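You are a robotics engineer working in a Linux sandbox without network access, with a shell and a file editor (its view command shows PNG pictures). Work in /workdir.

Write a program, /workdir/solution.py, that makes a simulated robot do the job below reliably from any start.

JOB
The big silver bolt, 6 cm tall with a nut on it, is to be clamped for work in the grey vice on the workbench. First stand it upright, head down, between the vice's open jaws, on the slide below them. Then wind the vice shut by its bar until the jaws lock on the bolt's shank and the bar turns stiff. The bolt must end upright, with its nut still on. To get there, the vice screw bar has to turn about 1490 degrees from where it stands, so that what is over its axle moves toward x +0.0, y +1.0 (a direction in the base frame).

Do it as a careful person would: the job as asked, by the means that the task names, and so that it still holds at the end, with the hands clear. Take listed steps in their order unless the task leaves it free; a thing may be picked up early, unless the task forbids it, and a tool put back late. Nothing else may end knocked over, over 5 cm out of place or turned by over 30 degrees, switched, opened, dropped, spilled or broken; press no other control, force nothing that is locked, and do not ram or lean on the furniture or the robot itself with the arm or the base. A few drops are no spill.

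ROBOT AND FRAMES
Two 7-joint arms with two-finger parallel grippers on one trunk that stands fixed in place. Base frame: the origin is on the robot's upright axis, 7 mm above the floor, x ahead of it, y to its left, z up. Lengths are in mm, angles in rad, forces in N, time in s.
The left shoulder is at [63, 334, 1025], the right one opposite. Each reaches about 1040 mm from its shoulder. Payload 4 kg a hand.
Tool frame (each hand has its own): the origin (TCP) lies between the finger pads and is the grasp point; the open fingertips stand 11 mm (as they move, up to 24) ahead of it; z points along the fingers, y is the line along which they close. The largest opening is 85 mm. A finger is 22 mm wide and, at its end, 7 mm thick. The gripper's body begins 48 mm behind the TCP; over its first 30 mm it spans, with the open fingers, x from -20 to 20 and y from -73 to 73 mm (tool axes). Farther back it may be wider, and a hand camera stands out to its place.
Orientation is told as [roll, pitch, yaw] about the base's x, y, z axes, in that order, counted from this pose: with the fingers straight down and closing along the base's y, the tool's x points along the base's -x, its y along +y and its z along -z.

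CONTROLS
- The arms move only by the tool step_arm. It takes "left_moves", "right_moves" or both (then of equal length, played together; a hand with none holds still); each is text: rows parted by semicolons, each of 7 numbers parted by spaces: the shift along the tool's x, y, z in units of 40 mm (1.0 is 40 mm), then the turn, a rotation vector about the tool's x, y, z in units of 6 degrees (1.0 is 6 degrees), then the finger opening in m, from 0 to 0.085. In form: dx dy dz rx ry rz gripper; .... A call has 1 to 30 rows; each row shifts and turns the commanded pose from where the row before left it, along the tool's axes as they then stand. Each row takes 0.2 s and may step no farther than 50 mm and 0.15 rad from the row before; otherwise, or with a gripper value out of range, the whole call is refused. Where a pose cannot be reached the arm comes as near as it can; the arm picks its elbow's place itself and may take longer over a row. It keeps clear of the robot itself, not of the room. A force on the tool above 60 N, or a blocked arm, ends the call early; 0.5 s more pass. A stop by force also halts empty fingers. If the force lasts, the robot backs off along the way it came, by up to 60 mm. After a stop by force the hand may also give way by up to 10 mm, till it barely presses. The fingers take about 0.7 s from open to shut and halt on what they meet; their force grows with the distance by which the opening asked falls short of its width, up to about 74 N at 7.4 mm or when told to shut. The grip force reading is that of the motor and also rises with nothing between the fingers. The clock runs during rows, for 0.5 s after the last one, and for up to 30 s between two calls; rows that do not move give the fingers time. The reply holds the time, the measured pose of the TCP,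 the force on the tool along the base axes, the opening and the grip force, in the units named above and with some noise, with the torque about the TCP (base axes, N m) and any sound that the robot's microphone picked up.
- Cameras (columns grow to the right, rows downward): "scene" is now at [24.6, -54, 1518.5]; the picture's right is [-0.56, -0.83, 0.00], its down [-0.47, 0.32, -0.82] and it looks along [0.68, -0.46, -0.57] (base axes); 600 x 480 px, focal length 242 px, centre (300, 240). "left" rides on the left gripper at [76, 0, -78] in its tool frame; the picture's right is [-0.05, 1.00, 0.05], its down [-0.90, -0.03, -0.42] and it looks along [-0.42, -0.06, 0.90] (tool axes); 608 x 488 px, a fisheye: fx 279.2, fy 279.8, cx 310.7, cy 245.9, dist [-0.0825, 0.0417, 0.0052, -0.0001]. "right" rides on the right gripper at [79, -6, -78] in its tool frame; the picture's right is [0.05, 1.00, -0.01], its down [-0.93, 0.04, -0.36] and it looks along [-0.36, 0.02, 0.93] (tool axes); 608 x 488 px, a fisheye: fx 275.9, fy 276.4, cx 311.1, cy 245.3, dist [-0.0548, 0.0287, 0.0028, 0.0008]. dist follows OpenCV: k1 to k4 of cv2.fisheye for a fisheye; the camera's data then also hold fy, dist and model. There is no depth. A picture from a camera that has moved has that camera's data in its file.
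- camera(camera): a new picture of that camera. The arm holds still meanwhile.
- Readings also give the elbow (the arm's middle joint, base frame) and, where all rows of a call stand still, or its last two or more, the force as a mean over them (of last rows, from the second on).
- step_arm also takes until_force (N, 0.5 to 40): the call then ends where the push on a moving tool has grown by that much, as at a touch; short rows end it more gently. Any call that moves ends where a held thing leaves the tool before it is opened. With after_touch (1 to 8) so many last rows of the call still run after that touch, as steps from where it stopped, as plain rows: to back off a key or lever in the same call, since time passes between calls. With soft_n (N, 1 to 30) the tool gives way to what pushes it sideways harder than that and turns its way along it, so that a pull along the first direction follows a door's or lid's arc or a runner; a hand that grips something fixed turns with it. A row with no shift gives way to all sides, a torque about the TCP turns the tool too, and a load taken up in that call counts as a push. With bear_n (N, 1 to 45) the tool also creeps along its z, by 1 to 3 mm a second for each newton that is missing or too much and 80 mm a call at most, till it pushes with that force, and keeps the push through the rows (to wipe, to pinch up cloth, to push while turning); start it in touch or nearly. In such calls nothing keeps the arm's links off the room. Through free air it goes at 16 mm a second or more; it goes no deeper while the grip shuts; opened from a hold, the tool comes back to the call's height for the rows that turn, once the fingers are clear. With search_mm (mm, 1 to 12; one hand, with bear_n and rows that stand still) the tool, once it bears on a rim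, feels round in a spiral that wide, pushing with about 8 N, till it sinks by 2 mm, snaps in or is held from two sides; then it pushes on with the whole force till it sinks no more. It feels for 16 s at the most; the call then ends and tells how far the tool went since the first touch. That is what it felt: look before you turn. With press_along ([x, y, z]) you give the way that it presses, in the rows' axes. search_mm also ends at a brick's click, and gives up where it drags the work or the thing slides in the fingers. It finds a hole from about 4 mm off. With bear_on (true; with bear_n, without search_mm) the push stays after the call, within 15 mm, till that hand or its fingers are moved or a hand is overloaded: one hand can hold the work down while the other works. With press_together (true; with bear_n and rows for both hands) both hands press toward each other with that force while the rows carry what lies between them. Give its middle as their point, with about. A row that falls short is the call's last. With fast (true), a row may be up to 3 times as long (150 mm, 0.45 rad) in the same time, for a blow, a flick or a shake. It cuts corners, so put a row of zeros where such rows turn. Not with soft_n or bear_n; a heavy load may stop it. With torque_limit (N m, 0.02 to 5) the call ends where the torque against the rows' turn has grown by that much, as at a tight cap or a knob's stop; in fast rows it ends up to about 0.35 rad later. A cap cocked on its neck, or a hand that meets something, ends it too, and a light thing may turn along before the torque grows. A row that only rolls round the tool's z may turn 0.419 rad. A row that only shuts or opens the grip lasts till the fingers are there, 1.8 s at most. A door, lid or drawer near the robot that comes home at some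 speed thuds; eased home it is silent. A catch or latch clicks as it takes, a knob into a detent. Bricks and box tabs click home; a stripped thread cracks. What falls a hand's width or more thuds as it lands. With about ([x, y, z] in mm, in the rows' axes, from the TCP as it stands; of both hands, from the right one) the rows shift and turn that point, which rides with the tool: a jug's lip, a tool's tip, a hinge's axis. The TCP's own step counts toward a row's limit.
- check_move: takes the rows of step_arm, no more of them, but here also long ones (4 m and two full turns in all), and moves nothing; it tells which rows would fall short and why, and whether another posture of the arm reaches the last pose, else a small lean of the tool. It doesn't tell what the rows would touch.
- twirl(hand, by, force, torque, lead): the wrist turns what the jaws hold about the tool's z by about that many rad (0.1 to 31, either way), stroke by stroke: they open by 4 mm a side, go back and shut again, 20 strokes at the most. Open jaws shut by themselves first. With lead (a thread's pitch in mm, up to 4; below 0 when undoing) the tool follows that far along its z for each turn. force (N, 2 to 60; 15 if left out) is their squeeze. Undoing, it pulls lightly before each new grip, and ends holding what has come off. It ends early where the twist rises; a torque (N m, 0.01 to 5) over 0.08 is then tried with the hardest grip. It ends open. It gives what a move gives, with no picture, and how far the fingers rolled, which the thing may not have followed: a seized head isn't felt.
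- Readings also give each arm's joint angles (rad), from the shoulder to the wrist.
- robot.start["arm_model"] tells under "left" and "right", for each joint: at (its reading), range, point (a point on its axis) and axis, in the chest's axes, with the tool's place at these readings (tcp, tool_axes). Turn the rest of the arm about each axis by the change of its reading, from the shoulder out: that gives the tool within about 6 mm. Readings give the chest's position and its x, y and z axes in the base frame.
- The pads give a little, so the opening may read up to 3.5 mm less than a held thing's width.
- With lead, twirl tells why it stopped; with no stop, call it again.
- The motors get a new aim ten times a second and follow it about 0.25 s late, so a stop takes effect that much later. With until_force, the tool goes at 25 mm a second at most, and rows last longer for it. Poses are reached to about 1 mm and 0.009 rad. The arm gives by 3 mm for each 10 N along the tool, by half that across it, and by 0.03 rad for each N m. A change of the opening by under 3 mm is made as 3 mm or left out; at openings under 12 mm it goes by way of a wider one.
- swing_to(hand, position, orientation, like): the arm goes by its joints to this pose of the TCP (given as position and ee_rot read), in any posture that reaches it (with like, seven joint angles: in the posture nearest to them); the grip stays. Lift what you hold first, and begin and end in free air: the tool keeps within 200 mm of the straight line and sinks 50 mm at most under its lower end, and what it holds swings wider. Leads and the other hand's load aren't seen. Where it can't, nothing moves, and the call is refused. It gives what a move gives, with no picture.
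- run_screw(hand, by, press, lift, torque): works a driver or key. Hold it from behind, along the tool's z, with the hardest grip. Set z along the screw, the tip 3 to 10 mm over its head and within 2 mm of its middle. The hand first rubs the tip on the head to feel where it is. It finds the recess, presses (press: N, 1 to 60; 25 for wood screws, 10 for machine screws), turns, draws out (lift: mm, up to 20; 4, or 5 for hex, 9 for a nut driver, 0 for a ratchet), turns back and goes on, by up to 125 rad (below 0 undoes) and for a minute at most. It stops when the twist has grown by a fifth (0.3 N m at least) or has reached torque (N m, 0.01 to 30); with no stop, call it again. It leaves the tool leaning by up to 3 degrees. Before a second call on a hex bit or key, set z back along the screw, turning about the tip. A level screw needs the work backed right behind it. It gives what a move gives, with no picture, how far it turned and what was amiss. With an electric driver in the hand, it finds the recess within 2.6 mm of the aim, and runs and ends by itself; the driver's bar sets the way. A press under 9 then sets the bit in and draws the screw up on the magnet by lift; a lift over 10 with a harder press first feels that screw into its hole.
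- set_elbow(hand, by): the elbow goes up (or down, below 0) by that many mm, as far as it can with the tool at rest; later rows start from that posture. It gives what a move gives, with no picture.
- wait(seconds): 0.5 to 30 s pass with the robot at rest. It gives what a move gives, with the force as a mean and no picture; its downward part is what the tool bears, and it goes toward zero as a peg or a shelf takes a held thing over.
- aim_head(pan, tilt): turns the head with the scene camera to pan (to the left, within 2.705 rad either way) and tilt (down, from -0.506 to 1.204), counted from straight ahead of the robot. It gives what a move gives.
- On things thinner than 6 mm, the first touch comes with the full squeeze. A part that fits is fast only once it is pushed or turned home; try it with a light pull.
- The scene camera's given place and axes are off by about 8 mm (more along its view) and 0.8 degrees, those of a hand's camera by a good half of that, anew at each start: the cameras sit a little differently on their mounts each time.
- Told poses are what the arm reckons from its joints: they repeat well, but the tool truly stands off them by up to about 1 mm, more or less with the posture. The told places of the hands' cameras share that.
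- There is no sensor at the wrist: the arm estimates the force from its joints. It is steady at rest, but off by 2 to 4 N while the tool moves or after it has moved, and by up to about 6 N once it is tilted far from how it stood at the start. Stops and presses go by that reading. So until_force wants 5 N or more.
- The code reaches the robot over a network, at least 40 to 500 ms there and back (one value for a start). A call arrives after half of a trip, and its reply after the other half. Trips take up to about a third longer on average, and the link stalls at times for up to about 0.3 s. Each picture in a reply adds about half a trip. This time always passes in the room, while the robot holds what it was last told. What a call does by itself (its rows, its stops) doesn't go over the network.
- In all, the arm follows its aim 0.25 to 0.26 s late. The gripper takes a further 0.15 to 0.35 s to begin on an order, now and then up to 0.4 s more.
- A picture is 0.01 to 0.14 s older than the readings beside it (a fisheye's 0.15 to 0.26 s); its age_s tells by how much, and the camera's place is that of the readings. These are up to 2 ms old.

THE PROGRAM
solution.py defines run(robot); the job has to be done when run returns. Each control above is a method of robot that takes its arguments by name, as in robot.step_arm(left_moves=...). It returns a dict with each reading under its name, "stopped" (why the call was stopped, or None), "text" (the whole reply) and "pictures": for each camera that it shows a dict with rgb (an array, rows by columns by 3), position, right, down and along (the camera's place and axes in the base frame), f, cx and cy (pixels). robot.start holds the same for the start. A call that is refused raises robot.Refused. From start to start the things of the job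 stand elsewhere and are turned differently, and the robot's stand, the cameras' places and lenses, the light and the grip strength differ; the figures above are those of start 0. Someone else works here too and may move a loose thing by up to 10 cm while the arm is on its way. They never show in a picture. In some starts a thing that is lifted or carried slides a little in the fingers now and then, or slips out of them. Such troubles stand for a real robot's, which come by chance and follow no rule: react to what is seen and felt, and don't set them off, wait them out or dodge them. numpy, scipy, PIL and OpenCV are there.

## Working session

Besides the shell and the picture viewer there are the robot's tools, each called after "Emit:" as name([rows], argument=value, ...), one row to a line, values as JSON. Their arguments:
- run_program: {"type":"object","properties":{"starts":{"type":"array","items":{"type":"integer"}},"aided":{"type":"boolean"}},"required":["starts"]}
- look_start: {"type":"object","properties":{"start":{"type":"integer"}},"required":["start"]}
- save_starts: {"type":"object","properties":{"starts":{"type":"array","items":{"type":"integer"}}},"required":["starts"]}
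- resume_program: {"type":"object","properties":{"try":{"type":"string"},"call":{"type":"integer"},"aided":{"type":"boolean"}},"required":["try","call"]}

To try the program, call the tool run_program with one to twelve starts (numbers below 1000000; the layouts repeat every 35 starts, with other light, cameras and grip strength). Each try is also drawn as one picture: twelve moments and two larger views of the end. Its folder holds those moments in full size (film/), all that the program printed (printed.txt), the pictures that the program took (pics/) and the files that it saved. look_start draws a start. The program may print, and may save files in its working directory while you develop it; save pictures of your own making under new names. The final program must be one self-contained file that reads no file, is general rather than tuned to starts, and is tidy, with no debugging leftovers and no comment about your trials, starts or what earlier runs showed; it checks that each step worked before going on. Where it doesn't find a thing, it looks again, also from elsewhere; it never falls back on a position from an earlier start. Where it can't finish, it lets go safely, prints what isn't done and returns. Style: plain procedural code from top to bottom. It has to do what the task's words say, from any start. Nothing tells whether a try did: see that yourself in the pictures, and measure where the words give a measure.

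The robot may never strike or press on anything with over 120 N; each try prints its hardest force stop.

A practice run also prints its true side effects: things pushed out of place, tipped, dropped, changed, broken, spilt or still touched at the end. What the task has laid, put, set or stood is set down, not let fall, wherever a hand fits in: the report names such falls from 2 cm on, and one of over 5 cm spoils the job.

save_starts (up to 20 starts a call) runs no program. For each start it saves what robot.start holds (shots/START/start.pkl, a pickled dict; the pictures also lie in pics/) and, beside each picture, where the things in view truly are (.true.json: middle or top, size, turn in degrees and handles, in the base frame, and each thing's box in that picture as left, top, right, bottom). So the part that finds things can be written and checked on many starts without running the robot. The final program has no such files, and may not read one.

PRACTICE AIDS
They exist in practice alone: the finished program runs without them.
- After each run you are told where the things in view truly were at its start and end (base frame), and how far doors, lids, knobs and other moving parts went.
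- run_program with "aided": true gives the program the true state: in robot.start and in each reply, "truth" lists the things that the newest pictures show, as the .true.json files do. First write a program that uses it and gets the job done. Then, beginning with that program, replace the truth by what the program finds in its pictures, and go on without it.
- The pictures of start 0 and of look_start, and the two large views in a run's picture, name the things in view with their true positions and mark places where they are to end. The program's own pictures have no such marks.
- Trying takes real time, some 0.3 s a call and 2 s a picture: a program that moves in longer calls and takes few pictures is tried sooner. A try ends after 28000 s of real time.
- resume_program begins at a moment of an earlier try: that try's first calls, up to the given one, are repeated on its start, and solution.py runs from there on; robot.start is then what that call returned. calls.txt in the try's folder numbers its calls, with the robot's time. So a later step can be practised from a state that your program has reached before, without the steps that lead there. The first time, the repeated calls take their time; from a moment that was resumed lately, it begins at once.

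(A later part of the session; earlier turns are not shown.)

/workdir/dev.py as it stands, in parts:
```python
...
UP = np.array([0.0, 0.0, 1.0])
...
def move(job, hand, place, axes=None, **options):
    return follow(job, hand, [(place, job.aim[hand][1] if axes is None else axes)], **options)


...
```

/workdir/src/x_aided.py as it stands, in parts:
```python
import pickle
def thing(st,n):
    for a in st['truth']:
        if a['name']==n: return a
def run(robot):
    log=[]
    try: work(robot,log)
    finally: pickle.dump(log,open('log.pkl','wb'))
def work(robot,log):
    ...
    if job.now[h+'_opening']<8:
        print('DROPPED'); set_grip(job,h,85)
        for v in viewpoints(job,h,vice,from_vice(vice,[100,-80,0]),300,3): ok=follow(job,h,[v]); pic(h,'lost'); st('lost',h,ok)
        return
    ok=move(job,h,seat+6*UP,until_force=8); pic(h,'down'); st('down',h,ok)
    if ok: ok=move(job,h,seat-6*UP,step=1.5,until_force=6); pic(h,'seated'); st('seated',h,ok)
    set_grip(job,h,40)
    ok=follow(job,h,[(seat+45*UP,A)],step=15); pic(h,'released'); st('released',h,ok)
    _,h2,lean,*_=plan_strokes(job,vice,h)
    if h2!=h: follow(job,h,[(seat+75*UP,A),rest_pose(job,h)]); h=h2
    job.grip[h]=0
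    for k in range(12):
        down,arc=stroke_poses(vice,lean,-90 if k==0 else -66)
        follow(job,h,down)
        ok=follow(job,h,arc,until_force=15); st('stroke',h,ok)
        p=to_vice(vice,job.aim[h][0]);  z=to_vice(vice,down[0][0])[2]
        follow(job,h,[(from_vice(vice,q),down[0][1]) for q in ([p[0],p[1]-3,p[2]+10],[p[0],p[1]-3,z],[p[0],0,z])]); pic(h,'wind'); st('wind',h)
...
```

View /workdir/v/a.png

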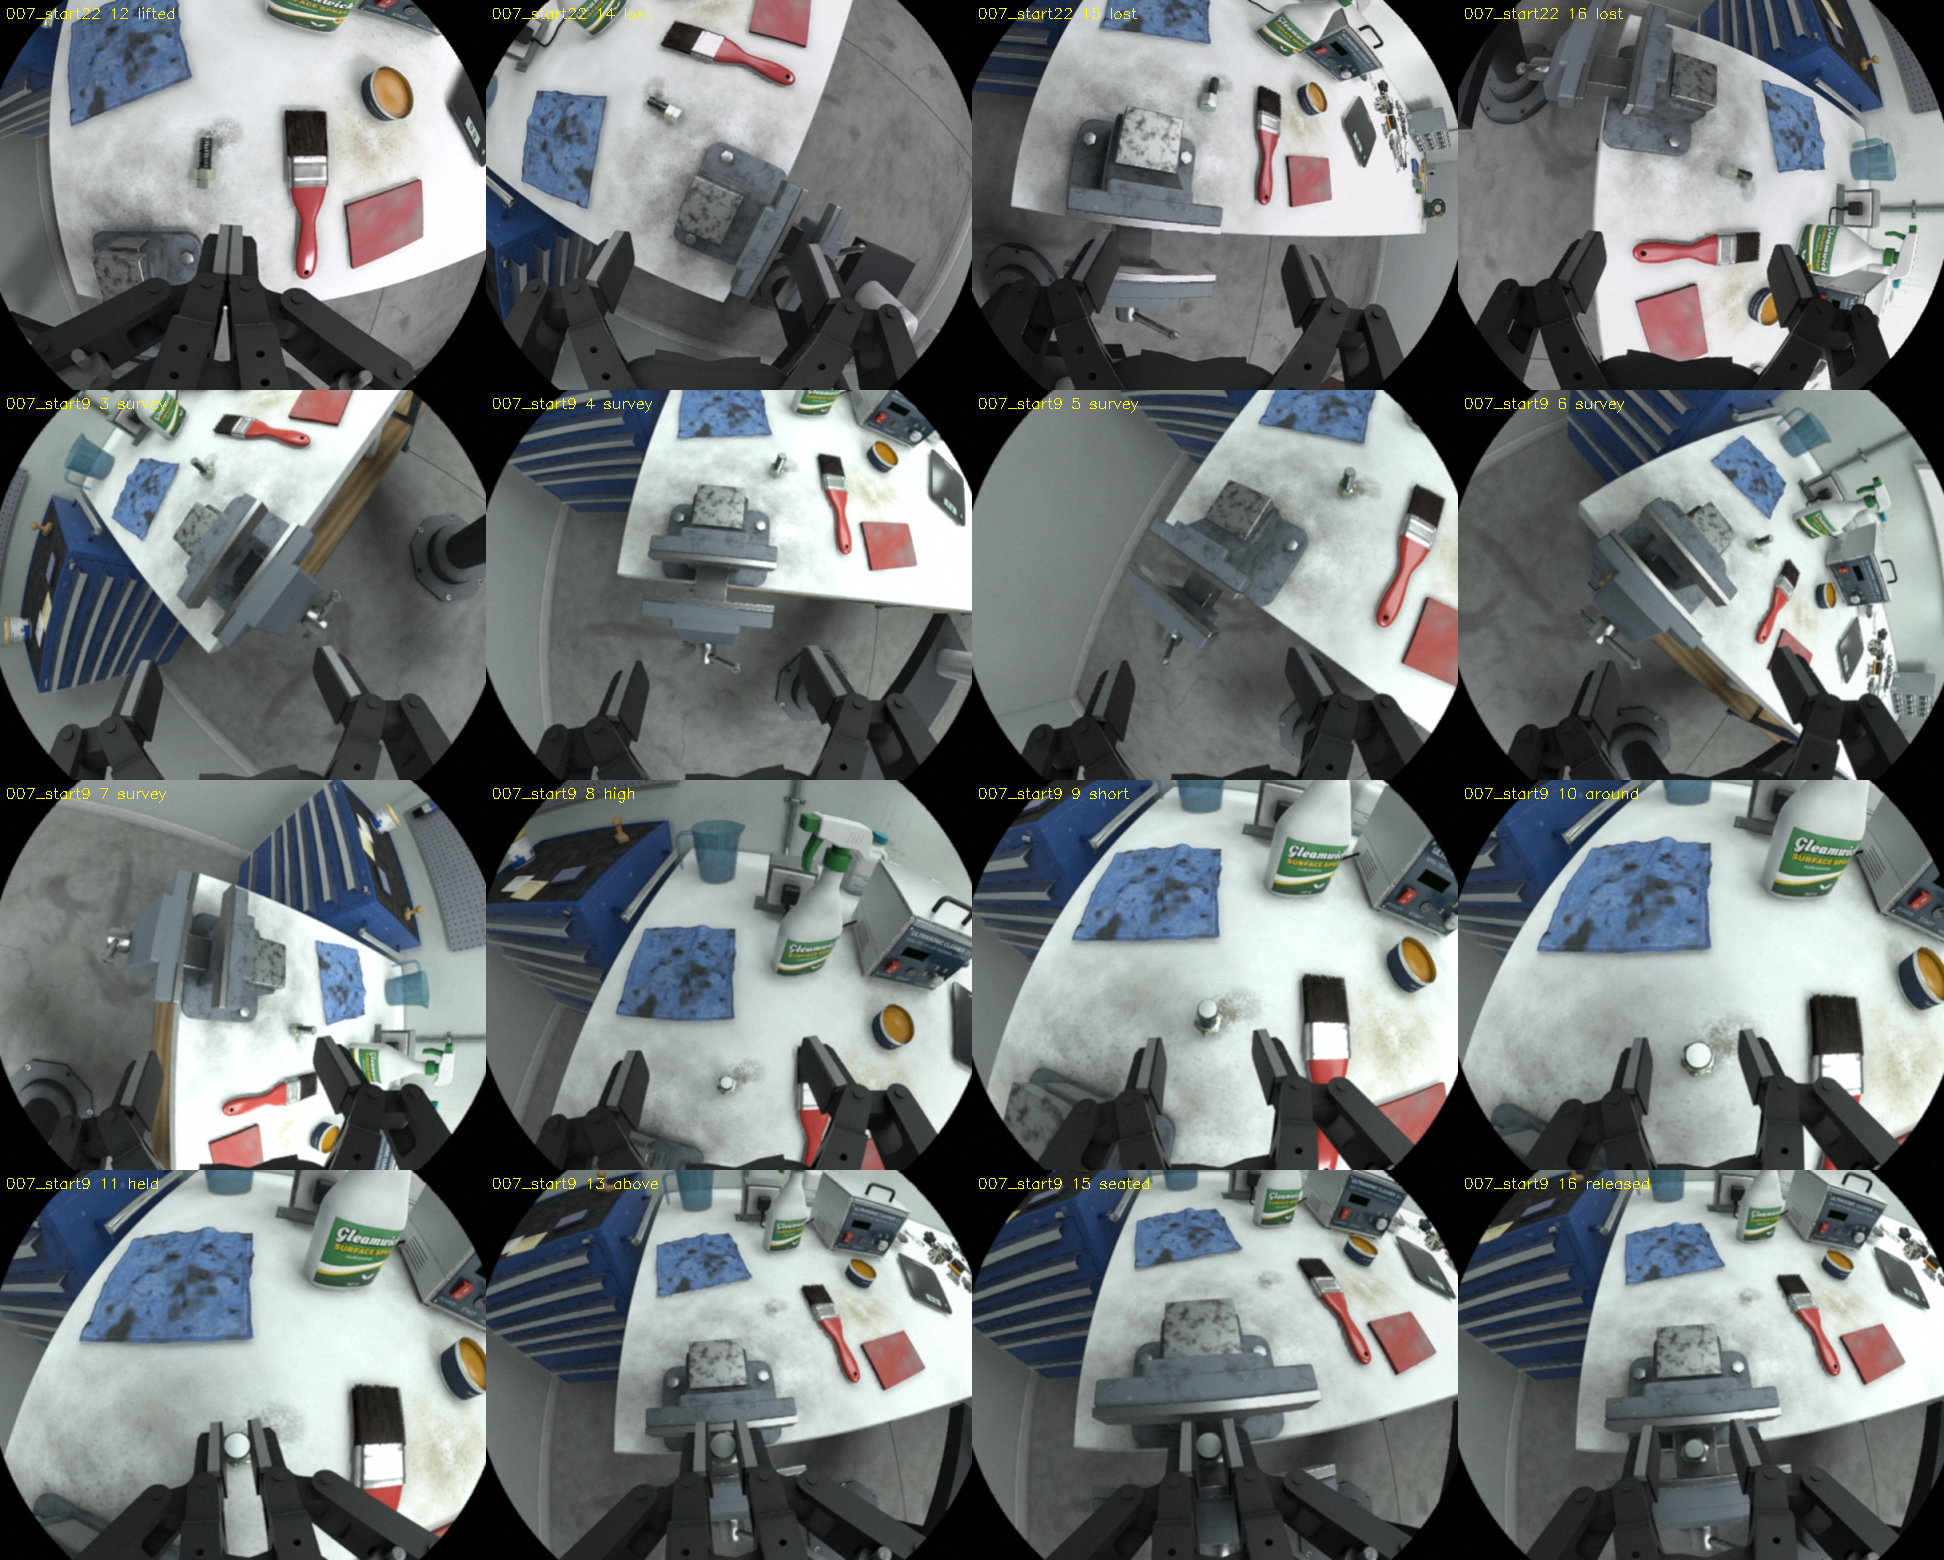

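```bash
cd /workdir; head -3 runs/007_start22/printed.txt | cut -c1-200; python3 - <<'E'
s=open('src/x_aided.py').read()
s=s.replace("    try: work(robot,log)\n","    import sys; out=sys.stdout; sys.stdout=open('out.txt','w'); np.set_printoptions(suppress=True)\n    try: work(robot,log)\n").replace("    finally: pickle","    finally: sys.stdout.close(); sys.stdout=out; pickle")
s=s.replace("    _,h2,lean,*_=plan_strokes","    if NOWIND: return\n    _,h2,lean,*_=plan_strokes").replace("import pickle\n","import pickle\nNOWIND=True\n")
s=s.replace("    if NOWIND: return","    if NOWIND: move(job,h,seat+75*UP); return")
open('src/x_aided.py','w').write(s)
E
cat dev.py src/x_aided.py > solution.py
```

```text
rest right True 13.6 [-105.4  107.9  322.8] [-0.581, -0.445, 0.005, 1.854, -0.628, 1.229, 0.944] [0.5, -0.3, 0.8] 85.2 bolt [ 163. -131.  -32.] [-131.  313.  374.] 0 bar 2280.0 []
rest left True 18.9 [-125.6  778.4  323.5] [-0.581, -0.449, 0.005, 1.855, -0.627, 1.225, 0.948] [1.9, -3.2, -1.2] 85.2 bolt [ 163. -131.  -32.] [109. 801. 619.] 0 bar 2280.0 []
survey right True 28.7 [-2.000e-01  6.080e+01  2.026e+02] [-2.26, -0.621, -1.557, 1.361, -0.403, 1.553, -0.853] [0.4, 0.7, 1.3] 85.2 bolt [ 163. -131.  -32.] [ 134. -133.  287.] 0 bar 2280.0 []
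```

Emit:
run_program(starts=[0,1,3,5,7,10,14,15,17,20,23,25], aided=true)

```text
start 0: the program ran to its end; ended at 82 s after 53 calls; force stops 0; side effects: none; picture: runs/008_start0/film.png
truly, at the start (base frame, mm): axle bolt middle [705.0, -515.0, 883.0], turned 45.0 degrees; vice screw bar middle [426.0, -410.0, 899.0], turned to 2280.0 degrees (shut 0.0, open 200.0); vice jaw middle [523.0, -411.0, 915.0], slid to 38.0 (shut 0.0, open 80.0); axle nut middle [705.0, -515.0, 869.0], turned 45.0 degrees
truly, at the end (base frame, mm): axle bolt middle [703.0, -521.0, 883.0], turned 43.0 degrees; vice jaws top [520.0, -411.0, 915.0], turned -91.0 degrees; vice screw bar middle [426.0, -410.0, 899.0], turned to 2280.0 degrees (shut 0.0, open 200.0); vice jaw middle [523.0, -411.0, 915.0], slid to 38.0 (shut 0.0, open 80.0); grease brush middle [660.0, -589.0, 861.0], turned 5.0 degrees; axle nut middle [703.0, -521.0, 869.0], turned 43.0 degrees; scouring pad middle [643.0, -773.0, 858.0]; spray bottle trigger middle [910.0, -573.0, 1078.0], turned to -0.0 degrees (shut 0.0, open 20.0); spray bottle middle [942.0, -591.0, 988.0], turned -29.0 degrees; grease tin middle [789.0, -825.0, 873.0], turned -119.0 degrees
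truly, parts that move: vice screw bar turns from 0 (shut) to 200 (open) degrees: 2280 at the start, 2280 to 2280 on the way, 2280 at the end; vice jaw slides from 0 (shut) to 80 (open) mm: 38 at the start, 38 to 38 on the way, 38 at the end; spray bottle trigger turns from 0 (shut) to 20 (open) degrees: -0 at the start, -0 to -0 on the way, -0 at the end; cleaner power switch turns from -9 (shut) to 9 (open) degrees: -9 at the start, -9 to -9 on the way, -9 at the end; cleaner start button slides from 0 (shut) to 2 (open) mm: -0 at the start, -0 to -0 on the way, -0 at the end

start 1: the program ran to its end; ended at 75 s after 54 calls; force stops 0; side effects: none; picture: runs/008_start1/film.png
truly, at the start (base frame, mm): axle bolt middle [605.0, 99.0, 895.0], turned -104.0 degrees; vice jaws top [450.0, -52.0, 927.0], turned -41.0 degrees; vice screw bar middle [388.0, -123.0, 911.0], turned to 2280.0 degrees (shut 0.0, open 200.0); vice jaw middle [452.0, -50.0, 927.0], slid to 38.0 (shut 0.0, open 80.0); axle nut middle [605.0, 99.0, 882.0], turned -104.0 degrees; shop rag middle [703.0, 273.0, 867.0], its own corners [[566.0, 243.0, 866.0], [737.0, 141.0, 868.0], [838.0, 306.0, 867.0], [675.0, 409.0, 866.0]], 100% lying open; grease brush middle [765.0, -53.0, 873.0], turned 47.0 degrees; spray bottle trigger middle [875.0, 66.0, 1090.0], turned to -0.0 degrees (shut 0.0, open 20.0)
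truly, at the end (base frame, mm): axle bolt middle [451.0, -52.0, 957.0], turned -104.0 degrees; vice screw bar middle [388.0, -123.0, 911.0], turned to 2280.0 degrees (shut 0.0, open 200.0); axle nut middle [451.0, -52.0, 944.0], turned -104.0 degrees; vice jaw middle [452.0, -50.0, 927.0], slid to 38.0 (shut 0.0, open 80.0); grease brush middle [765.0, -53.0, 873.0], turned 47.0 degrees; scouring pad middle [805.0, -194.0, 870.0]; spray bottle trigger middle [875.0, 66.0, 1090.0], turned to -0.0 degrees (shut 0.0, open 20.0)
truly, parts that move: vice screw bar turns from 0 (shut) to 200 (open) degrees: 2280 at the start, 2280 to 2280 on the way, 2280 at the end; vice jaw slides from 0 (shut) to 80 (open) mm: 38 at the start, 38 to 38 on the way, 38 at the end; spray bottle trigger turns from 0 (shut) to 20 (open) degrees: -0 at the start, -0 to -0 on the way, -0 at the end; cleaner power switch turns from -9 (shut) to 9 (open) degrees: -9 at the start, -9 to -9 on the way, -9 at the end

start 3: the program ran to its end; ended at 91 s after 53 calls; force stops 0; side effects: axle bolt tipped; picture: runs/008_start3/film.png
truly, at the start (base frame, mm): axle bolt middle [629.0, 93.0, 888.0], turned -17.0 degrees; vice screw bar middle [266.0, -87.0, 904.0], turned to 2280.0 degrees (shut 0.0, open 200.0); ink pad middle [499.0, 596.0, 964.0], turned -22.0 degrees; rubber stamp middle [576.0, 741.0, 997.0], turned -36.0 degrees; pivot plate card middle [390.0, 764.0, 958.0], turned -34.0 degrees; link rod card middle [284.0, 834.0, 958.0], turned -51.0 degrees; scouring pad middle [676.0, -191.0, 863.0]; top tool cabinet drawer middle [347.0, 797.0, 870.0], slid to 0.0 (shut 0.0, open 375.0); vice jaw middle [336.0, -19.0, 920.0], slid to 38.0 (shut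 0.0, open 80.0); grease brush middle [610.0, -11.0, 866.0], turned 22.0 degrees; second tool cabinet drawer middle [347.0, 797.0, 777.0], slid to 0.0 (shut 0.0, open 375.0)
truly, at the end (base frame, mm): axle bolt middle [592.0, 120.0, 870.0], turned -154.0 degrees; vice jaws top [333.0, -21.0, 920.0], turned -46.0 degrees; vice screw bar middle [266.0, -87.0, 904.0], turned to 2280.0 degrees (shut 0.0, open 200.0); vice jaw middle [336.0, -19.0, 920.0], slid to 38.0 (shut 0.0, open 80.0); grease brush middle [610.0, -11.0, 866.0], turned 22.0 degrees; axle nut middle [603.0, 112.0, 870.0], turned 144.0 degrees; scouring pad middle [676.0, -191.0, 863.0]
truly, parts that move: vice screw bar turns from 0 (shut) to 200 (open) degrees: 2280 at the start, 2280 to 2280 on the way, 2280 at the end; top tool cabinet drawer slides from 0 (shut) to 375 (open) mm: 0 at the start, 0 to 0 on the way, 0 at the end; vice jaw slides from 0 (shut) to 80 (open) mm: 38 at the start, 38 to 38 on the way, 38 at the end; second tool cabinet drawer slides from 0 (shut) to 375 (open) mm: 0 at the start, 0 to 0 on the way, 0 at the end; spray bottle trigger turns from 0 (shut) to 20 (open) degrees: -0 at the start, -0 to -0 on the way, -0 at the end; cleaner power switch turns from -9 (shut) to 9 (open) degrees: -9 at the start, -9 to -9 on the way, -9 at the end; cleaner start button slides from 0 (shut) to 2 (open) mm: -0 at the start, -0 to -0 on the way, -0 at the end; cleaner lid turns from 0 (shut) to 105 (open) degrees: -0 at the start, -0 to -0 on the way, -0 at the end

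start 5: the program ran to its end; ended at 79 s after 53 calls; force stops 0; side effects: none; picture: runs/008_start5/film.png
truly, at the start (base frame, mm): axle bolt middle [821.0, -123.0, 886.0], turned -78.0 degrees; vice screw bar middle [675.0, 165.0, 902.0], turned to 2280.0 degrees (shut 0.0, open 200.0); scouring pad middle [597.0, -251.0, 861.0]
truly, at the end (base frame, mm): axle bolt middle [823.0, -121.0, 886.0], turned -79.0 degrees; vice jaws top [744.0, 102.0, 918.0], turned -132.0 degrees; vice screw bar middle [675.0, 165.0, 902.0], turned to 2280.0 degrees (shut 0.0, open 200.0); vice jaw middle [746.0, 100.0, 918.0], slid to 38.0 (shut 0.0, open 80.0); axle nut middle [823.0, -121.0, 872.0], turned -79.0 degrees; scouring pad middle [597.0, -251.0, 861.0]; grease brush middle [836.0, -212.0, 864.0], turned -36.0 degrees; grease tin middle [756.0, -392.0, 876.0], turned -136.0 degrees
truly, parts that move: vice screw bar turns from 0 (shut) to 200 (open) degrees: 2280 at the start, 2280 to 2280 on the way, 2280 at the end; vice jaw slides from 0 (shut) to 80 (open) mm: 38 at the start, 38 to 38 on the way, 38 at the end; spray bottle trigger turns from 0 (shut) to 20 (open) degrees: -0 at the start, -0 to -0 on the way, -0 at the end; cleaner power switch turns from -9 (shut) to 9 (open) degrees: -9 at the start, -9 to -9 on the way, -9 at the end; cleaner start button slides from 0 (shut) to 2 (open) mm: -0 at the start, -0 to -0 on the way, -0 at the end; cleaner timer dial turns from 0 (shut) to 180 (open) degrees: 0 at the start, 0 to 0 on the way, 0 at the end

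start 7: the program ran to its end; ended at 75 s after 54 calls; force stops 0; side effects: none; picture: runs/008_start7/film.png
truly, at the start (base frame, mm): axle bolt middle [919.0, -4.0, 890.0], turned -84.0 degrees; vice screw bar middle [588.0, -116.0, 906.0], turned to 2280.0 degrees (shut 0.0, open 200.0); vice jaw middle [662.0, -53.0, 922.0], slid to 38.0 (shut 0.0, open 80.0)
truly, at the end (base frame, mm): axle bolt middle [659.0, -54.0, 952.0], turned -64.0 degrees; vice jaws top [660.0, -55.0, 922.0], turned -50.0 degrees; vice screw bar middle [588.0, -116.0, 906.0], turned to 2280.0 degrees (shut 0.0, open 200.0); axle nut middle [659.0, -54.0, 938.0], turned -64.0 degrees; vice jaw middle [662.0, -53.0, 922.0], slid to 38.0 (shut 0.0, open 80.0); grease brush middle [1003.0, -62.0, 868.0], turned 51.0 degrees; scouring pad middle [991.0, -246.0, 865.0]
truly, parts that move: vice screw bar turns from 0 (shut) to 200 (open) degrees: 2280 at the start, 2280 to 2280 on the way, 2280 at the end; vice jaw slides from 0 (shut) to 80 (open) mm: 38 at the start, 38 to 38 on the way, 38 at the end; spray bottle trigger turns from 0 (shut) to 20 (open) degrees: -0 at the start, -0 to -0 on the way, -0 at the end; cleaner power switch turns from -9 (shut) to 9 (open) degrees: -9 at the start, -9 to -9 on the way, -9 at the end; cleaner start button slides from 0 (shut) to 2 (open) mm: -0 at the start, -0 to -0 on the way, -0 at the end; cleaner timer dial turns from 0 (shut) to 180 (open) degrees: 0 at the start, 0 to 0 on the way, 0 at the end

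start 10: the program ran to its end; ended at 87 s after 53 calls; force stops 0; side effects: none; picture: runs/008_start10/film.png
truly, at the start (base frame, mm): axle bolt middle [863.0, -489.0, 883.0], turned 71.0 degrees; vice screw bar middle [465.0, -373.0, 899.0], turned to 2280.0 degrees (shut 0.0, open 200.0); vice jaw middle [562.0, -367.0, 915.0], slid to 38.0 (shut 0.0, open 80.0)
truly, at the end (base frame, mm): axle bolt middle [863.0, -489.0, 883.0], turned 71.0 degrees; vice jaws top [559.0, -367.0, 915.0], turned -86.0 degrees; vice screw bar middle [465.0, -373.0, 899.0], turned to 2280.0 degrees (shut 0.0, open 200.0); vice jaw middle [562.0, -367.0, 915.0], slid to 38.0 (shut 0.0, open 80.0); grease brush middle [812.0, -562.0, 861.0], turned -1.0 degrees; scouring pad middle [710.0, -718.0, 858.0]; axle nut middle [863.0, -489.0, 869.0], turned 71.0 degrees; grease tin middle [959.0, -647.0, 873.0], turned -48.0 degrees
truly, parts that move: vice screw bar turns from 0 (shut) to 200 (open) degrees: 2280 at the start, 2280 to 2280 on the way, 2280 at the end; vice jaw slides from 0 (shut) to 80 (open) mm: 38 at the start, 38 to 38 on the way, 38 at the end; spray bottle trigger turns from 0 (shut) to 20 (open) degrees: -0 at the start, -0 to -0 on the way, -0 at the end; cleaner power switch turns from -9 (shut) to 9 (open) degrees: -9 at the start, -9 to -9 on the way, -9 at the end; cleaner start button slides from 0 (shut) to 2 (open) mm: -0 at the start, -0 to -0 on the way, -0 at the end; cleaner timer dial turns from 0 (shut) to 180 (open) degrees: 0 at the start, 0 to 0 on the way, 0 at the end

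start 14: the program ran to its end; ended at 100 s after 53 calls; force stops 0; side effects: axle bolt tipped; axle bolt was dropped, not set down; axle bolt was let fall 6 cm into its place; picture: runs/008_start14/film.png
truly, at the start (base frame, mm): axle bolt middle [511.0, 639.0, 895.0], turned -172.0 degrees; vice jaws top [420.0, 412.0, 927.0], turned -5.0 degrees; vice screw bar middle [412.0, 318.0, 911.0], turned to 2280.0 degrees (shut 0.0, open 200.0); vice jaw middle [421.0, 415.0, 927.0], slid to 38.0 (shut 0.0, open 80.0); axle nut middle [511.0, 639.0, 881.0], turned -172.0 degrees
truly, at the end (base frame, mm): axle bolt middle [503.0, 572.0, 876.0], turned 38.0 degrees; vice jaws top [420.0, 412.0, 927.0], turned -5.0 degrees; vice screw bar middle [412.0, 318.0, 911.0], turned to 2280.0 degrees (shut 0.0, open 200.0); vice jaw middle [421.0, 415.0, 927.0], slid to 38.0 (shut 0.0, open 80.0); axle nut middle [516.0, 575.0, 877.0], turned 13.0 degrees; grease brush middle [648.0, 660.0, 873.0], turned 90.0 degrees; scouring pad middle [790.0, 509.0, 870.0]; shop rag middle [430.0, 823.0, 866.0], its own corners [[338.0, 718.0, 866.0], [535.0, 738.0, 867.0], [518.0, 930.0, 867.0], [326.0, 916.0, 866.0]], 100% lying open
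truly, parts that move: vice screw bar turns from 0 (shut) to 200 (open) degrees: 2280 at the start, 2280 to 2280 on the way, 2280 at the end; vice jaw slides from 0 (shut) to 80 (open) mm: 38 at the start, 38 to 38 on the way, 38 at the end; spray bottle trigger turns from 0 (shut) to 20 (open) degrees: -0 at the start, -0 to -0 on the way, -0 at the end; cleaner power switch turns from -9 (shut) to 9 (open) degrees: -9 at the start, -9 to -9 on the way, -9 at the end; cleaner start button slides from 0 (shut) to 2 (open) mm: -0 at the start, -0 to -0 on the way, -0 at the end

start 15: the program ran to its end; ended at 78 s after 53 calls; force stops 0; side effects: axle bolt tipped; picture: runs/008_start15/film.png
truly, at the start (base frame, mm): axle bolt middle [868.0, 17.0, 896.0], turned 36.0 degrees; vice screw bar middle [478.0, 129.0, 912.0], turned to 2280.0 degrees (shut 0.0, open 200.0); vice jaw middle [574.0, 140.0, 928.0], slid to 38.0 (shut 0.0, open 80.0)
truly, at the end (base frame, mm): axle bolt middle [990.0, 61.0, 878.0], turned -75.0 degrees; vice jaws top [571.0, 140.0, 928.0], turned -84.0 degrees; vice screw bar middle [478.0, 129.0, 912.0], turned to 2280.0 degrees (shut 0.0, open 200.0); vice jaw middle [574.0, 140.0, 928.0], slid to 38.0 (shut 0.0, open 80.0); grease brush middle [824.0, -64.0, 874.0], turned -1.0 degrees; scouring pad middle [739.0, -204.0, 871.0]; spray bottle trigger middle [986.0, 25.0, 1091.0], turned to -0.0 degrees (shut 0.0, open 20.0)
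truly, parts that move: vice screw bar turns from 0 (shut) to 200 (open) degrees: 2280 at the start, 2280 to 2280 on the way, 2280 at the end; vice jaw slides from 0 (shut) to 80 (open) mm: 38 at the start, 38 to 38 on the way, 38 at the end; spray bottle trigger turns from 0 (shut) to 20 (open) degrees: -0 at the start, -0 to -0 on the way, -0 at the end; cleaner power switch turns from -9 (shut) to 9 (open) degrees: -9 at the start, -9 to -9 on the way, -9 at the end; cleaner start button slides from 0 (shut) to 2 (open) mm: -0 at the start, -0 to -0 on the way, -0 at the end; cleaner lid turns from 0 (shut) to 105 (open) degrees: -0 at the start, -0 to -0 on the way, -0 at the end; cleaner timer dial turns from 0 (shut) to 180 (open) degrees: 0 at the start, 0 to 0 on the way, 0 at the end

start 17: the program ran to its end; ended at 78 s after 53 calls; force stops 0; side effects: axle bolt tipped; picture: runs/008_start17/film.png
truly, at the start (base frame, mm): axle bolt middle [771.0, -3.0, 900.0], turned 155.0 degrees; vice jaws top [715.0, 146.0, 932.0], turned -91.0 degrees; vice screw bar middle [620.0, 147.0, 916.0], turned to 2280.0 degrees (shut 0.0, open 200.0)
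truly, at the end (base frame, mm): axle bolt middle [724.0, 40.0, 879.0], turned -31.0 degrees; vice jaws top [715.0, 146.0, 932.0], turned -91.0 degrees; vice screw bar middle [620.0, 147.0, 916.0], turned to 2280.0 degrees (shut 0.0, open 200.0); vice jaw middle [718.0, 146.0, 932.0], slid to 38.0 (shut 0.0, open 80.0); axle nut middle [735.0, 34.0, 883.0], turned -31.0 degrees; grease brush middle [812.0, -83.0, 878.0], turned -5.0 degrees; spray bottle trigger middle [1002.0, -72.0, 1095.0], turned to -0.0 degrees (shut 0.0, open 20.0); scouring pad middle [838.0, -216.0, 875.0]; spray bottle middle [1024.0, -101.0, 1004.0], turned -53.0 degrees; grease tin middle [948.0, -227.0, 890.0], turned -75.0 degrees
truly, parts that move: vice screw bar turns from 0 (shut) to 200 (open) degrees: 2280 at the start, 2280 to 2280 on the way, 2280 at the end; vice jaw slides from 0 (shut) to 80 (open) mm: 38 at the start, 38 to 38 on the way, 38 at the end; spray bottle trigger turns from 0 (shut) to 20 (open) degrees: -0 at the start, -0 to -0 on the way, -0 at the end; cleaner power switch turns from -9 (shut) to 9 (open) degrees: -9 at the start, -9 to -9 on the way, -9 at the end

start 20: the program ran to its end; ended at 74 s after 54 calls; force stops 0; side effects: none; picture: runs/008_start20/film.png
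truly, at the start (base frame, mm): axle bolt middle [497.0, -199.0, 884.0], turned -98.0 degrees; vice jaws top [410.0, -62.0, 916.0], turned -131.0 degrees; vice screw bar middle [339.0, 0.0, 900.0], turned to 2280.0 degrees (shut 0.0, open 200.0); spray bottle trigger middle [485.0, -389.0, 1079.0], turned to -0.0 degrees (shut 0.0, open 20.0); spray bottle middle [482.0, -425.0, 989.0], turned -95.0 degrees; vice jaw middle [412.0, -64.0, 917.0], slid to 38.0 (shut 0.0, open 80.0); grease brush middle [337.0, -276.0, 862.0], turned -48.0 degrees; axle nut middle [497.0, -199.0, 871.0], turned -98.0 degrees; scouring pad middle [268.0, -418.0, 859.0]; grease tin middle [423.0, -539.0, 874.0], turned -142.0 degrees
truly, at the end (base frame, mm): axle bolt middle [410.0, -62.0, 946.0], turned -89.0 degrees; vice screw bar middle [339.0, 0.0, 900.0], turned to 2280.0 degrees (shut 0.0, open 200.0); axle nut middle [410.0, -62.0, 933.0], turned -89.0 degrees; vice jaw middle [412.0, -64.0, 917.0], slid to 38.0 (shut 0.0, open 80.0); spray bottle trigger middle [485.0, -389.0, 1079.0], turned to -0.0 degrees (shut 0.0, open 20.0); grease brush middle [337.0, -276.0, 862.0], turned -48.0 degrees; spray bottle middle [482.0, -425.0, 989.0], turned -95.0 degrees; scouring pad middle [268.0, -418.0, 859.0]; grease tin middle [423.0, -539.0, 874.0], turned -142.0 degrees
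truly, parts that move: vice screw bar turns from 0 (shut) to 200 (open) degrees: 2280 at the start, 2280 to 2280 on the way, 2280 at the end; spray bottle trigger turns from 0 (shut) to 20 (open) degrees: -0 at the start, -0 to -0 on the way, -0 at the end; vice jaw slides from 0 (shut) to 80 (open) mm: 38 at the start, 38 to 38 on the way, 38 at the end; cleaner power switch turns from -9 (shut) to 9 (open) degrees: -9 at the start, -9 to -9 on the way, -9 at the end

start 23: the program ran to its end; ended at 89 s after 54 calls; force stops 0; side effects: none; picture: runs/008_start23/film.png
truly, at the start (base frame, mm): axle bolt middle [550.0, -480.0, 895.0], turned 83.0 degrees; vice screw bar middle [388.0, -364.0, 911.0], turned to 2280.0 degrees (shut 0.0, open 200.0); vice jaw middle [485.0, -362.0, 927.0], slid to 38.0 (shut 0.0, open 80.0); axle nut middle [550.0, -480.0, 881.0], turned 83.0 degrees; grease brush middle [614.0, -555.0, 873.0], turned 20.0 degrees; scouring pad middle [620.0, -718.0, 870.0]; spray bottle trigger middle [824.0, -478.0, 1090.0], turned to -0.0 degrees (shut 0.0, open 20.0); spray bottle middle [827.0, -515.0, 1000.0], turned -84.0 degrees; grease tin middle [741.0, -750.0, 885.0], turned -115.0 degrees
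truly, at the end (base frame, mm): axle bolt middle [483.0, -362.0, 957.0], turned 129.0 degrees; vice jaws top [482.0, -362.0, 927.0], turned -89.0 degrees; vice screw bar middle [388.0, -364.0, 911.0], turned to 2280.0 degrees (shut 0.0, open 200.0); axle nut middle [483.0, -362.0, 943.0], turned 129.0 degrees; vice jaw middle [485.0, -362.0, 927.0], slid to 38.0 (shut 0.0, open 80.0); grease brush middle [614.0, -555.0, 873.0], turned 20.0 degrees; spray bottle trigger middle [824.0, -478.0, 1090.0], turned to -0.0 degrees (shut 0.0, open 20.0); spray bottle middle [827.0, -515.0, 1000.0], turned -84.0 degrees; scouring pad middle [620.0, -718.0, 870.0]
truly, parts that move: vice screw bar turns from 0 (shut) to 200 (open) degrees: 2280 at the start, 2280 to 2280 on the way, 2280 at the end; vice jaw slides from 0 (shut) to 80 (open) mm: 38 at the start, 38 to 38 on the way, 38 at the end; spray bottle trigger turns from 0 (shut) to 20 (open) degrees: -0 at the start, -0 to -0 on the way, -0 at the end

start 25: the program ran to its end; ended at 75 s after 53 calls; force stops 0; side effects: none; picture: runs/008_start25/film.png
truly, at the start (base frame, mm): axle bolt middle [375.0, 763.0, 883.0], turned 87.0 degrees; vice jaws top [374.0, 536.0, 915.0], turned 5.0 degrees; vice screw bar middle [383.0, 442.0, 899.0], turned to 2280.0 degrees (shut 0.0, open 200.0); vice jaw middle [373.0, 539.0, 916.0], slid to 38.0 (shut 0.0, open 80.0); grease brush middle [508.0, 653.0, 862.0], turned 100.0 degrees; axle nut middle [375.0, 763.0, 870.0], turned 87.0 degrees; spray bottle trigger middle [574.0, 829.0, 1078.0], turned to -0.0 degrees (shut 0.0, open 20.0); spray bottle middle [581.0, 865.0, 988.0], turned 78.0 degrees
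truly, at the end (base frame, mm): axle bolt middle [375.0, 763.0, 883.0], turned 87.0 degrees; vice jaws top [374.0, 536.0, 915.0], turned 5.0 degrees; vice screw bar middle [383.0, 442.0, 899.0], turned to 2280.0 degrees (shut 0.0, open 200.0); vice jaw middle [373.0, 539.0, 916.0], slid to 38.0 (shut 0.0, open 80.0); grease brush middle [508.0, 653.0, 862.0], turned 100.0 degrees; spray bottle trigger middle [574.0, 829.0, 1078.0], turned to -0.0 degrees (shut 0.0, open 20.0); axle nut middle [375.0, 763.0, 870.0], turned 87.0 degrees; scouring pad middle [720.0, 698.0, 858.0]; spray bottle middle [581.0, 865.0, 988.0], turned 78.0 degrees
truly, parts that move: vice screw bar turns from 0 (shut) to 200 (open) degrees: 2280 at the start, 2280 to 2280 on the way, 2280 at the end; vice jaw slides from 0 (shut) to 80 (open) mm: 38 at the start, 38 to 38 on the way, 38 at the end; spray bottle trigger turns from 0 (shut) to 20 (open) degrees: -0 at the start, -0 to -0 on the way, -0 at the end
```

```bash
cd /workdir; for d in runs/008*; do echo $d; grep -E "MOVED|DROPPED|False|^held|^above" $d/out.txt | sed -E 's/\[[^]]*\] \[[^]]*\] \[[^]]*\] //; s/ bar 2280.0//' | cut -c1-110; done
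```

```text
runs/008_start0
survey right False 44.6 85.2 bolt [167. -99. -32.] [-120.  116.  237.] 0 []
held right True 59.5 14.4 bolt [167. -98. -32.] [-2.  0. 27.] 0 []
lifted right False 62.0 0.0 bolt [ 165. -105.  -32.] [-23.   8.  99.] 0 []
above right True 66.1 0.0 bolt [ 165. -105.  -32.] [158. 105. 192.] 0 []
DROPPED
lost right False 81.6 85.2 bolt [ 165. -105.  -32.] [-38.  20. 248.] 0 []
runs/008_start1
held left True 55.2 14.7 bolt [195. -16. -32.] [-2.  0. 27.] 0 []
above left True 62.2 14.7 bolt [-20.   0. 106.] [-3. -0. 26.] 0 []
seated left False 70.1 14.7 bolt [-20.  -0.  30.] [-3.  0. 27.] 0 []
runs/008_start10
survey right False 46.9 85.3 bolt [ 276. -140.  -32.] [-171.  221.  245.] 0 []
high right False 50.6 85.3 bolt [ 276. -140.  -32.] [-93. 173. 248.] 0 []
short right False 54.9 50.4 bolt [ 276. -140.  -32.] [  2.  14. 113.] 0 []
around right False 57.6 50.4 bolt [ 276. -140.  -32.] [  1.  13. 108.] 0 []
held right True 61.6 0.0 bolt [ 276. -140.  -32.] [  1.  13. 108.] 0 []
lifted right False 64.2 0.0 bolt [ 276. -140.  -32.] [  0.  14. 106.] 0 []
above right True 69.6 0.0 bolt [ 276. -140.  -32.] [191. 140. 292.] 0 []
DROPPED
lost right False 86.6 84.8 bolt [ 276. -140.  -32.] [-55. 127. 296.] 0 []
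runs/008_start14
held left True 67.8 15.0 bolt [215. -70. -32.] [-3. -0. 27.] 0 []
lifted left False 71.7 0.0 bolt [147. -68. -51.] [-101.   -9.  129.] 97 []
above left True 77.1 0.0 bolt [147. -68. -51.] [137.  67. 207.] 97 []
DROPPED
runs/008_start15
held left True 57.1 14.4 bolt [ 261. -154.  -32.] [-18.  -1.  38.] 1 []
above left False 63.0 0.0 bolt [ 387. -124.  -50.] [ 15. -30. 280.] 91 []
DROPPED
runs/008_start17
held left True 56.8 14.3 bolt [  40. -147.  -32.] [-7. -0. 33.] 0 []
lifted left False 59.5 0.0 bolt [  -9. -105.  -53.] [-106.   -3.   88.] 110 []
above left True 63.0 0.0 bolt [  -9. -105.  -53.] [-54. 105. 184.] 110 []
DROPPED
runs/008_start20
held left True 55.1 14.4 bolt [135. -45. -32.] [-2. -1. 27.] 0 []
above left True 61.7 14.4 bolt [-20.   0. 105.] [-3. -0. 27.] 0 []
seated left False 69.1 14.4 bolt [-20.   0.  30.] [-3. -1. 27.] 0 []
runs/008_start23
held right True 66.7 14.5 bolt [  46. -119.  -32.] [-3.  0. 27.] 0 []
above right True 74.2 14.5 bolt [-20.   0. 105.] [-3. -0. 27.] 0 []
seated right False 83.0 14.5 bolt [-19.   0.  30.] [-3. -0. 27.] 0 []
runs/008_start25
high left False 47.7 85.2 bolt [206. -21. -32.] [ -7.  -3. 183.] 0 []
short left False 50.1 50.5 bolt [206. -21. -32.] [ -7.  -4. 183.] 0 []
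around left False 52.0 50.5 bolt [206. -21. -32.] [ -7.  -4. 182.] 0 []
held left True 55.5 0.0 bolt [206. -21. -32.] [ -7.  -4. 182.] 0 []
lifted left False 57.5 0.0 bolt [206. -21. -32.] [ -7.  -5. 181.] 0 []
above left True 61.0 0.0 bolt [206. -21. -32.] [199.  21. 198.] 0 []
DROPPED
lost left False 67.7 85.2 bolt [206. -21. -32.] [ -18. -127.  211.] 0 []
runs/008_start3
held left True 64.0 14.8 bolt [ 273. -122.  -32.] [-3. -1. 28.] 0 []
lifted left False 67.1 0.0 bolt [265. -77. -50.] [-32. -47. 126.] 91 []
above left True 72.6 0.0 bolt [265. -77. -50.] [254.  78. 223.] 91 []
DROPPED
lost left False 82.2 85.0 bolt [265. -77. -50.] [-165.   59.  144.] 91 []
lost left False 84.5 85.0 bolt [265. -77. -50.] [-166.   59.  143.] 91 []
lost left False 91.0 85.0 bolt [265. -77. -50.] [ 86.  43. 348.] 91 []
runs/008_start5
held left True 57.0 14.5 bolt [ 188. -115.  -32.] [-19.   0.  37.] 1 []
lifted left False 60.1 0.0 bolt [ 188. -112.  -32.] [-67.  -2.  88.] 0 []
above left True 65.0 0.0 bolt [ 188. -112.  -32.] [ 55. 112. 274.] 0 []
DROPPED
runs/008_start7
held right True 53.9 14.4 bolt [ 210. -130.  -32.] [-20.  -0.  37.] 0 []
above right True 61.8 14.4 bolt [-20.   0. 105.] [-21.   0.  37.] 0 []
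seated right False 69.7 14.4 bolt [-20.   1.  30.] [-21.  -0.  37.] 0 []
```

```bash
cd /workdir; python3 - <<'E'
import pickle,glob
for d in sorted(glob.glob('runs/00[78]*')):
    L=pickle.load(open(d+'/log.pkl','rb'))
    o=[]
    for l in L:
        if l['tag'] in('held','lifted'):
            h=l['cam'];o.append((l['now'][h+'_position'][2],l['now'][h+'_opening'],l['now'][h+'_gripper_force']))
    print(d,o)
E
for s in 10 25; do grep -E "^(survey|high|short)" runs/008_start$s/out.txt | cut -c1-105; done; sed -n 34,42p runs/008_start14/calls.txt
```

```text
runs/007_start22 [(913.1, 14.8, 35.2), (1049.9, 0.0, 28.6)]
runs/007_start9 [(934.0, 14.4, 36.8), (1071.2, 14.4, 37.1)]
runs/008_start0 [(910.0, 14.4, 73.9), (984.5, 0.0, 58.6)]
runs/008_start1 [(922.1, 14.7, 86.7), (1059.1, 14.7, 87.2)]
runs/008_start10 [(977.0, 0.0, 20.6), (975.3, 0.0, 20.8)]
runs/008_start14 [(922.6, 15.0, 41.6), (1026.2, 0.0, 33.5)]
runs/008_start15 [(937.3, 14.4, 19.6), (1074.4, 14.4, 20.0)]
runs/008_start17 [(933.9, 14.3, 29.9), (1002.9, 0.0, 21.8)]
runs/008_start20 [(911.0, 14.4, 93.4), (1048.4, 14.4, 92.5)]
runs/008_start23 [(922.1, 14.5, 45.8), (1059.3, 14.5, 46.3)]
runs/008_start25 [(1056.9, 0.0, 47.3), (1055.7, 0.0, 47.0)]
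runs/008_start3 [(915.8, 14.8, 84.7), (1000.3, 0.0, 64.2)]
runs/008_start5 [(926.5, 14.5, 44.0), (996.1, 0.0, 34.1)]
runs/008_start7 [(931.1, 14.4, 71.8), (1069.1, 14.4, 71.8)]
survey right True 29.7 [ -9.   59.2 199.4] [-2.347, -0.719, -1.728, 1.107, -0.501, 1.625, -0.873] [-0.9, 
survey right True 35.0 [-78.5 -79.2 163.2] [-3.061, -0.592, -1.782, 1.632, -1.159, 1.813, 1.374] [1.8, -0
survey right True 39.1 [-99.1  35.3 166.8] [-1.775, -0.892, -0.906, 2.079, -1.114, 1.134, 1.527] [0.2, -1
survey right True 43.0 [ -0.6 -27.5 209. ] [-2.854, -0.738, -1.782, 0.927, -0.878, 1.929, 1.796] [0.4, 0.
survey right False 46.9 [-24.3 -82.1 178.6] [-3.058, -0.81, -1.627, 1.25, -1.281, 2.047, 2.756] [1.6, 0.0
high right False 50.6 [ 38.5 -92.4 170.7] [-3.061, -0.942, -1.496, 1.208, -1.567, 2.049, 2.363] [1.4, -2.
short right False 54.9 [ 218.8 -131.7   66.2] [-3.058, -1.175, -1.574, 0.862, -1.669, 1.531, 1.014] [0.0,
survey left True 26.4 [ 51.3  44.2 199.4] [-0.668, 0.141, 0.452, 1.541, -0.361, 1.513, 1.707] [-2.1, 0.6,
survey left True 31.3 [ 12.3 118.8 162.9] [-0.876, -0.22, 0.588, 2.159, -0.637, 1.141, 0.89] [-2.5, 2.7, 
survey left True 34.9 [-99.8  25.9 167.6] [-1.676, -0.485, -1.375, 1.932, 0.213, 1.086, -0.548] [0.7, -2.
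survey left True 38.5 [-16.6   8.2 208.4] [-2.662, -0.328, -1.682, 1.492, -0.271, 1.527, -0.574] [-2.1, -
survey left True 42.3 [-79.4 -20.6 184. ] [-2.29, -0.843, -1.222, 1.593, -0.436, 1.477, -1.634] [-0.6, -1
high left False 47.7 [151.8 -23.1 143.2] [-3.06, -0.745, -1.55, 1.485, -0.67, 1.314, -0.41] [-0.5, 0.4, -
short left False 50.1 [152.  -24.4 143.3] [-3.061, -0.749, -1.552, 1.48, -0.672, 1.316, -0.414] [-2.1, 0.
34 63.7 s camera
35 66.4 s step_arm
36 67.8 s wait
37 68.2 s camera
38 70.4 s step_arm
39 71.7 s wait
40 72.1 s camera
41 75.7 s step_arm
42 77.1 s wait
```

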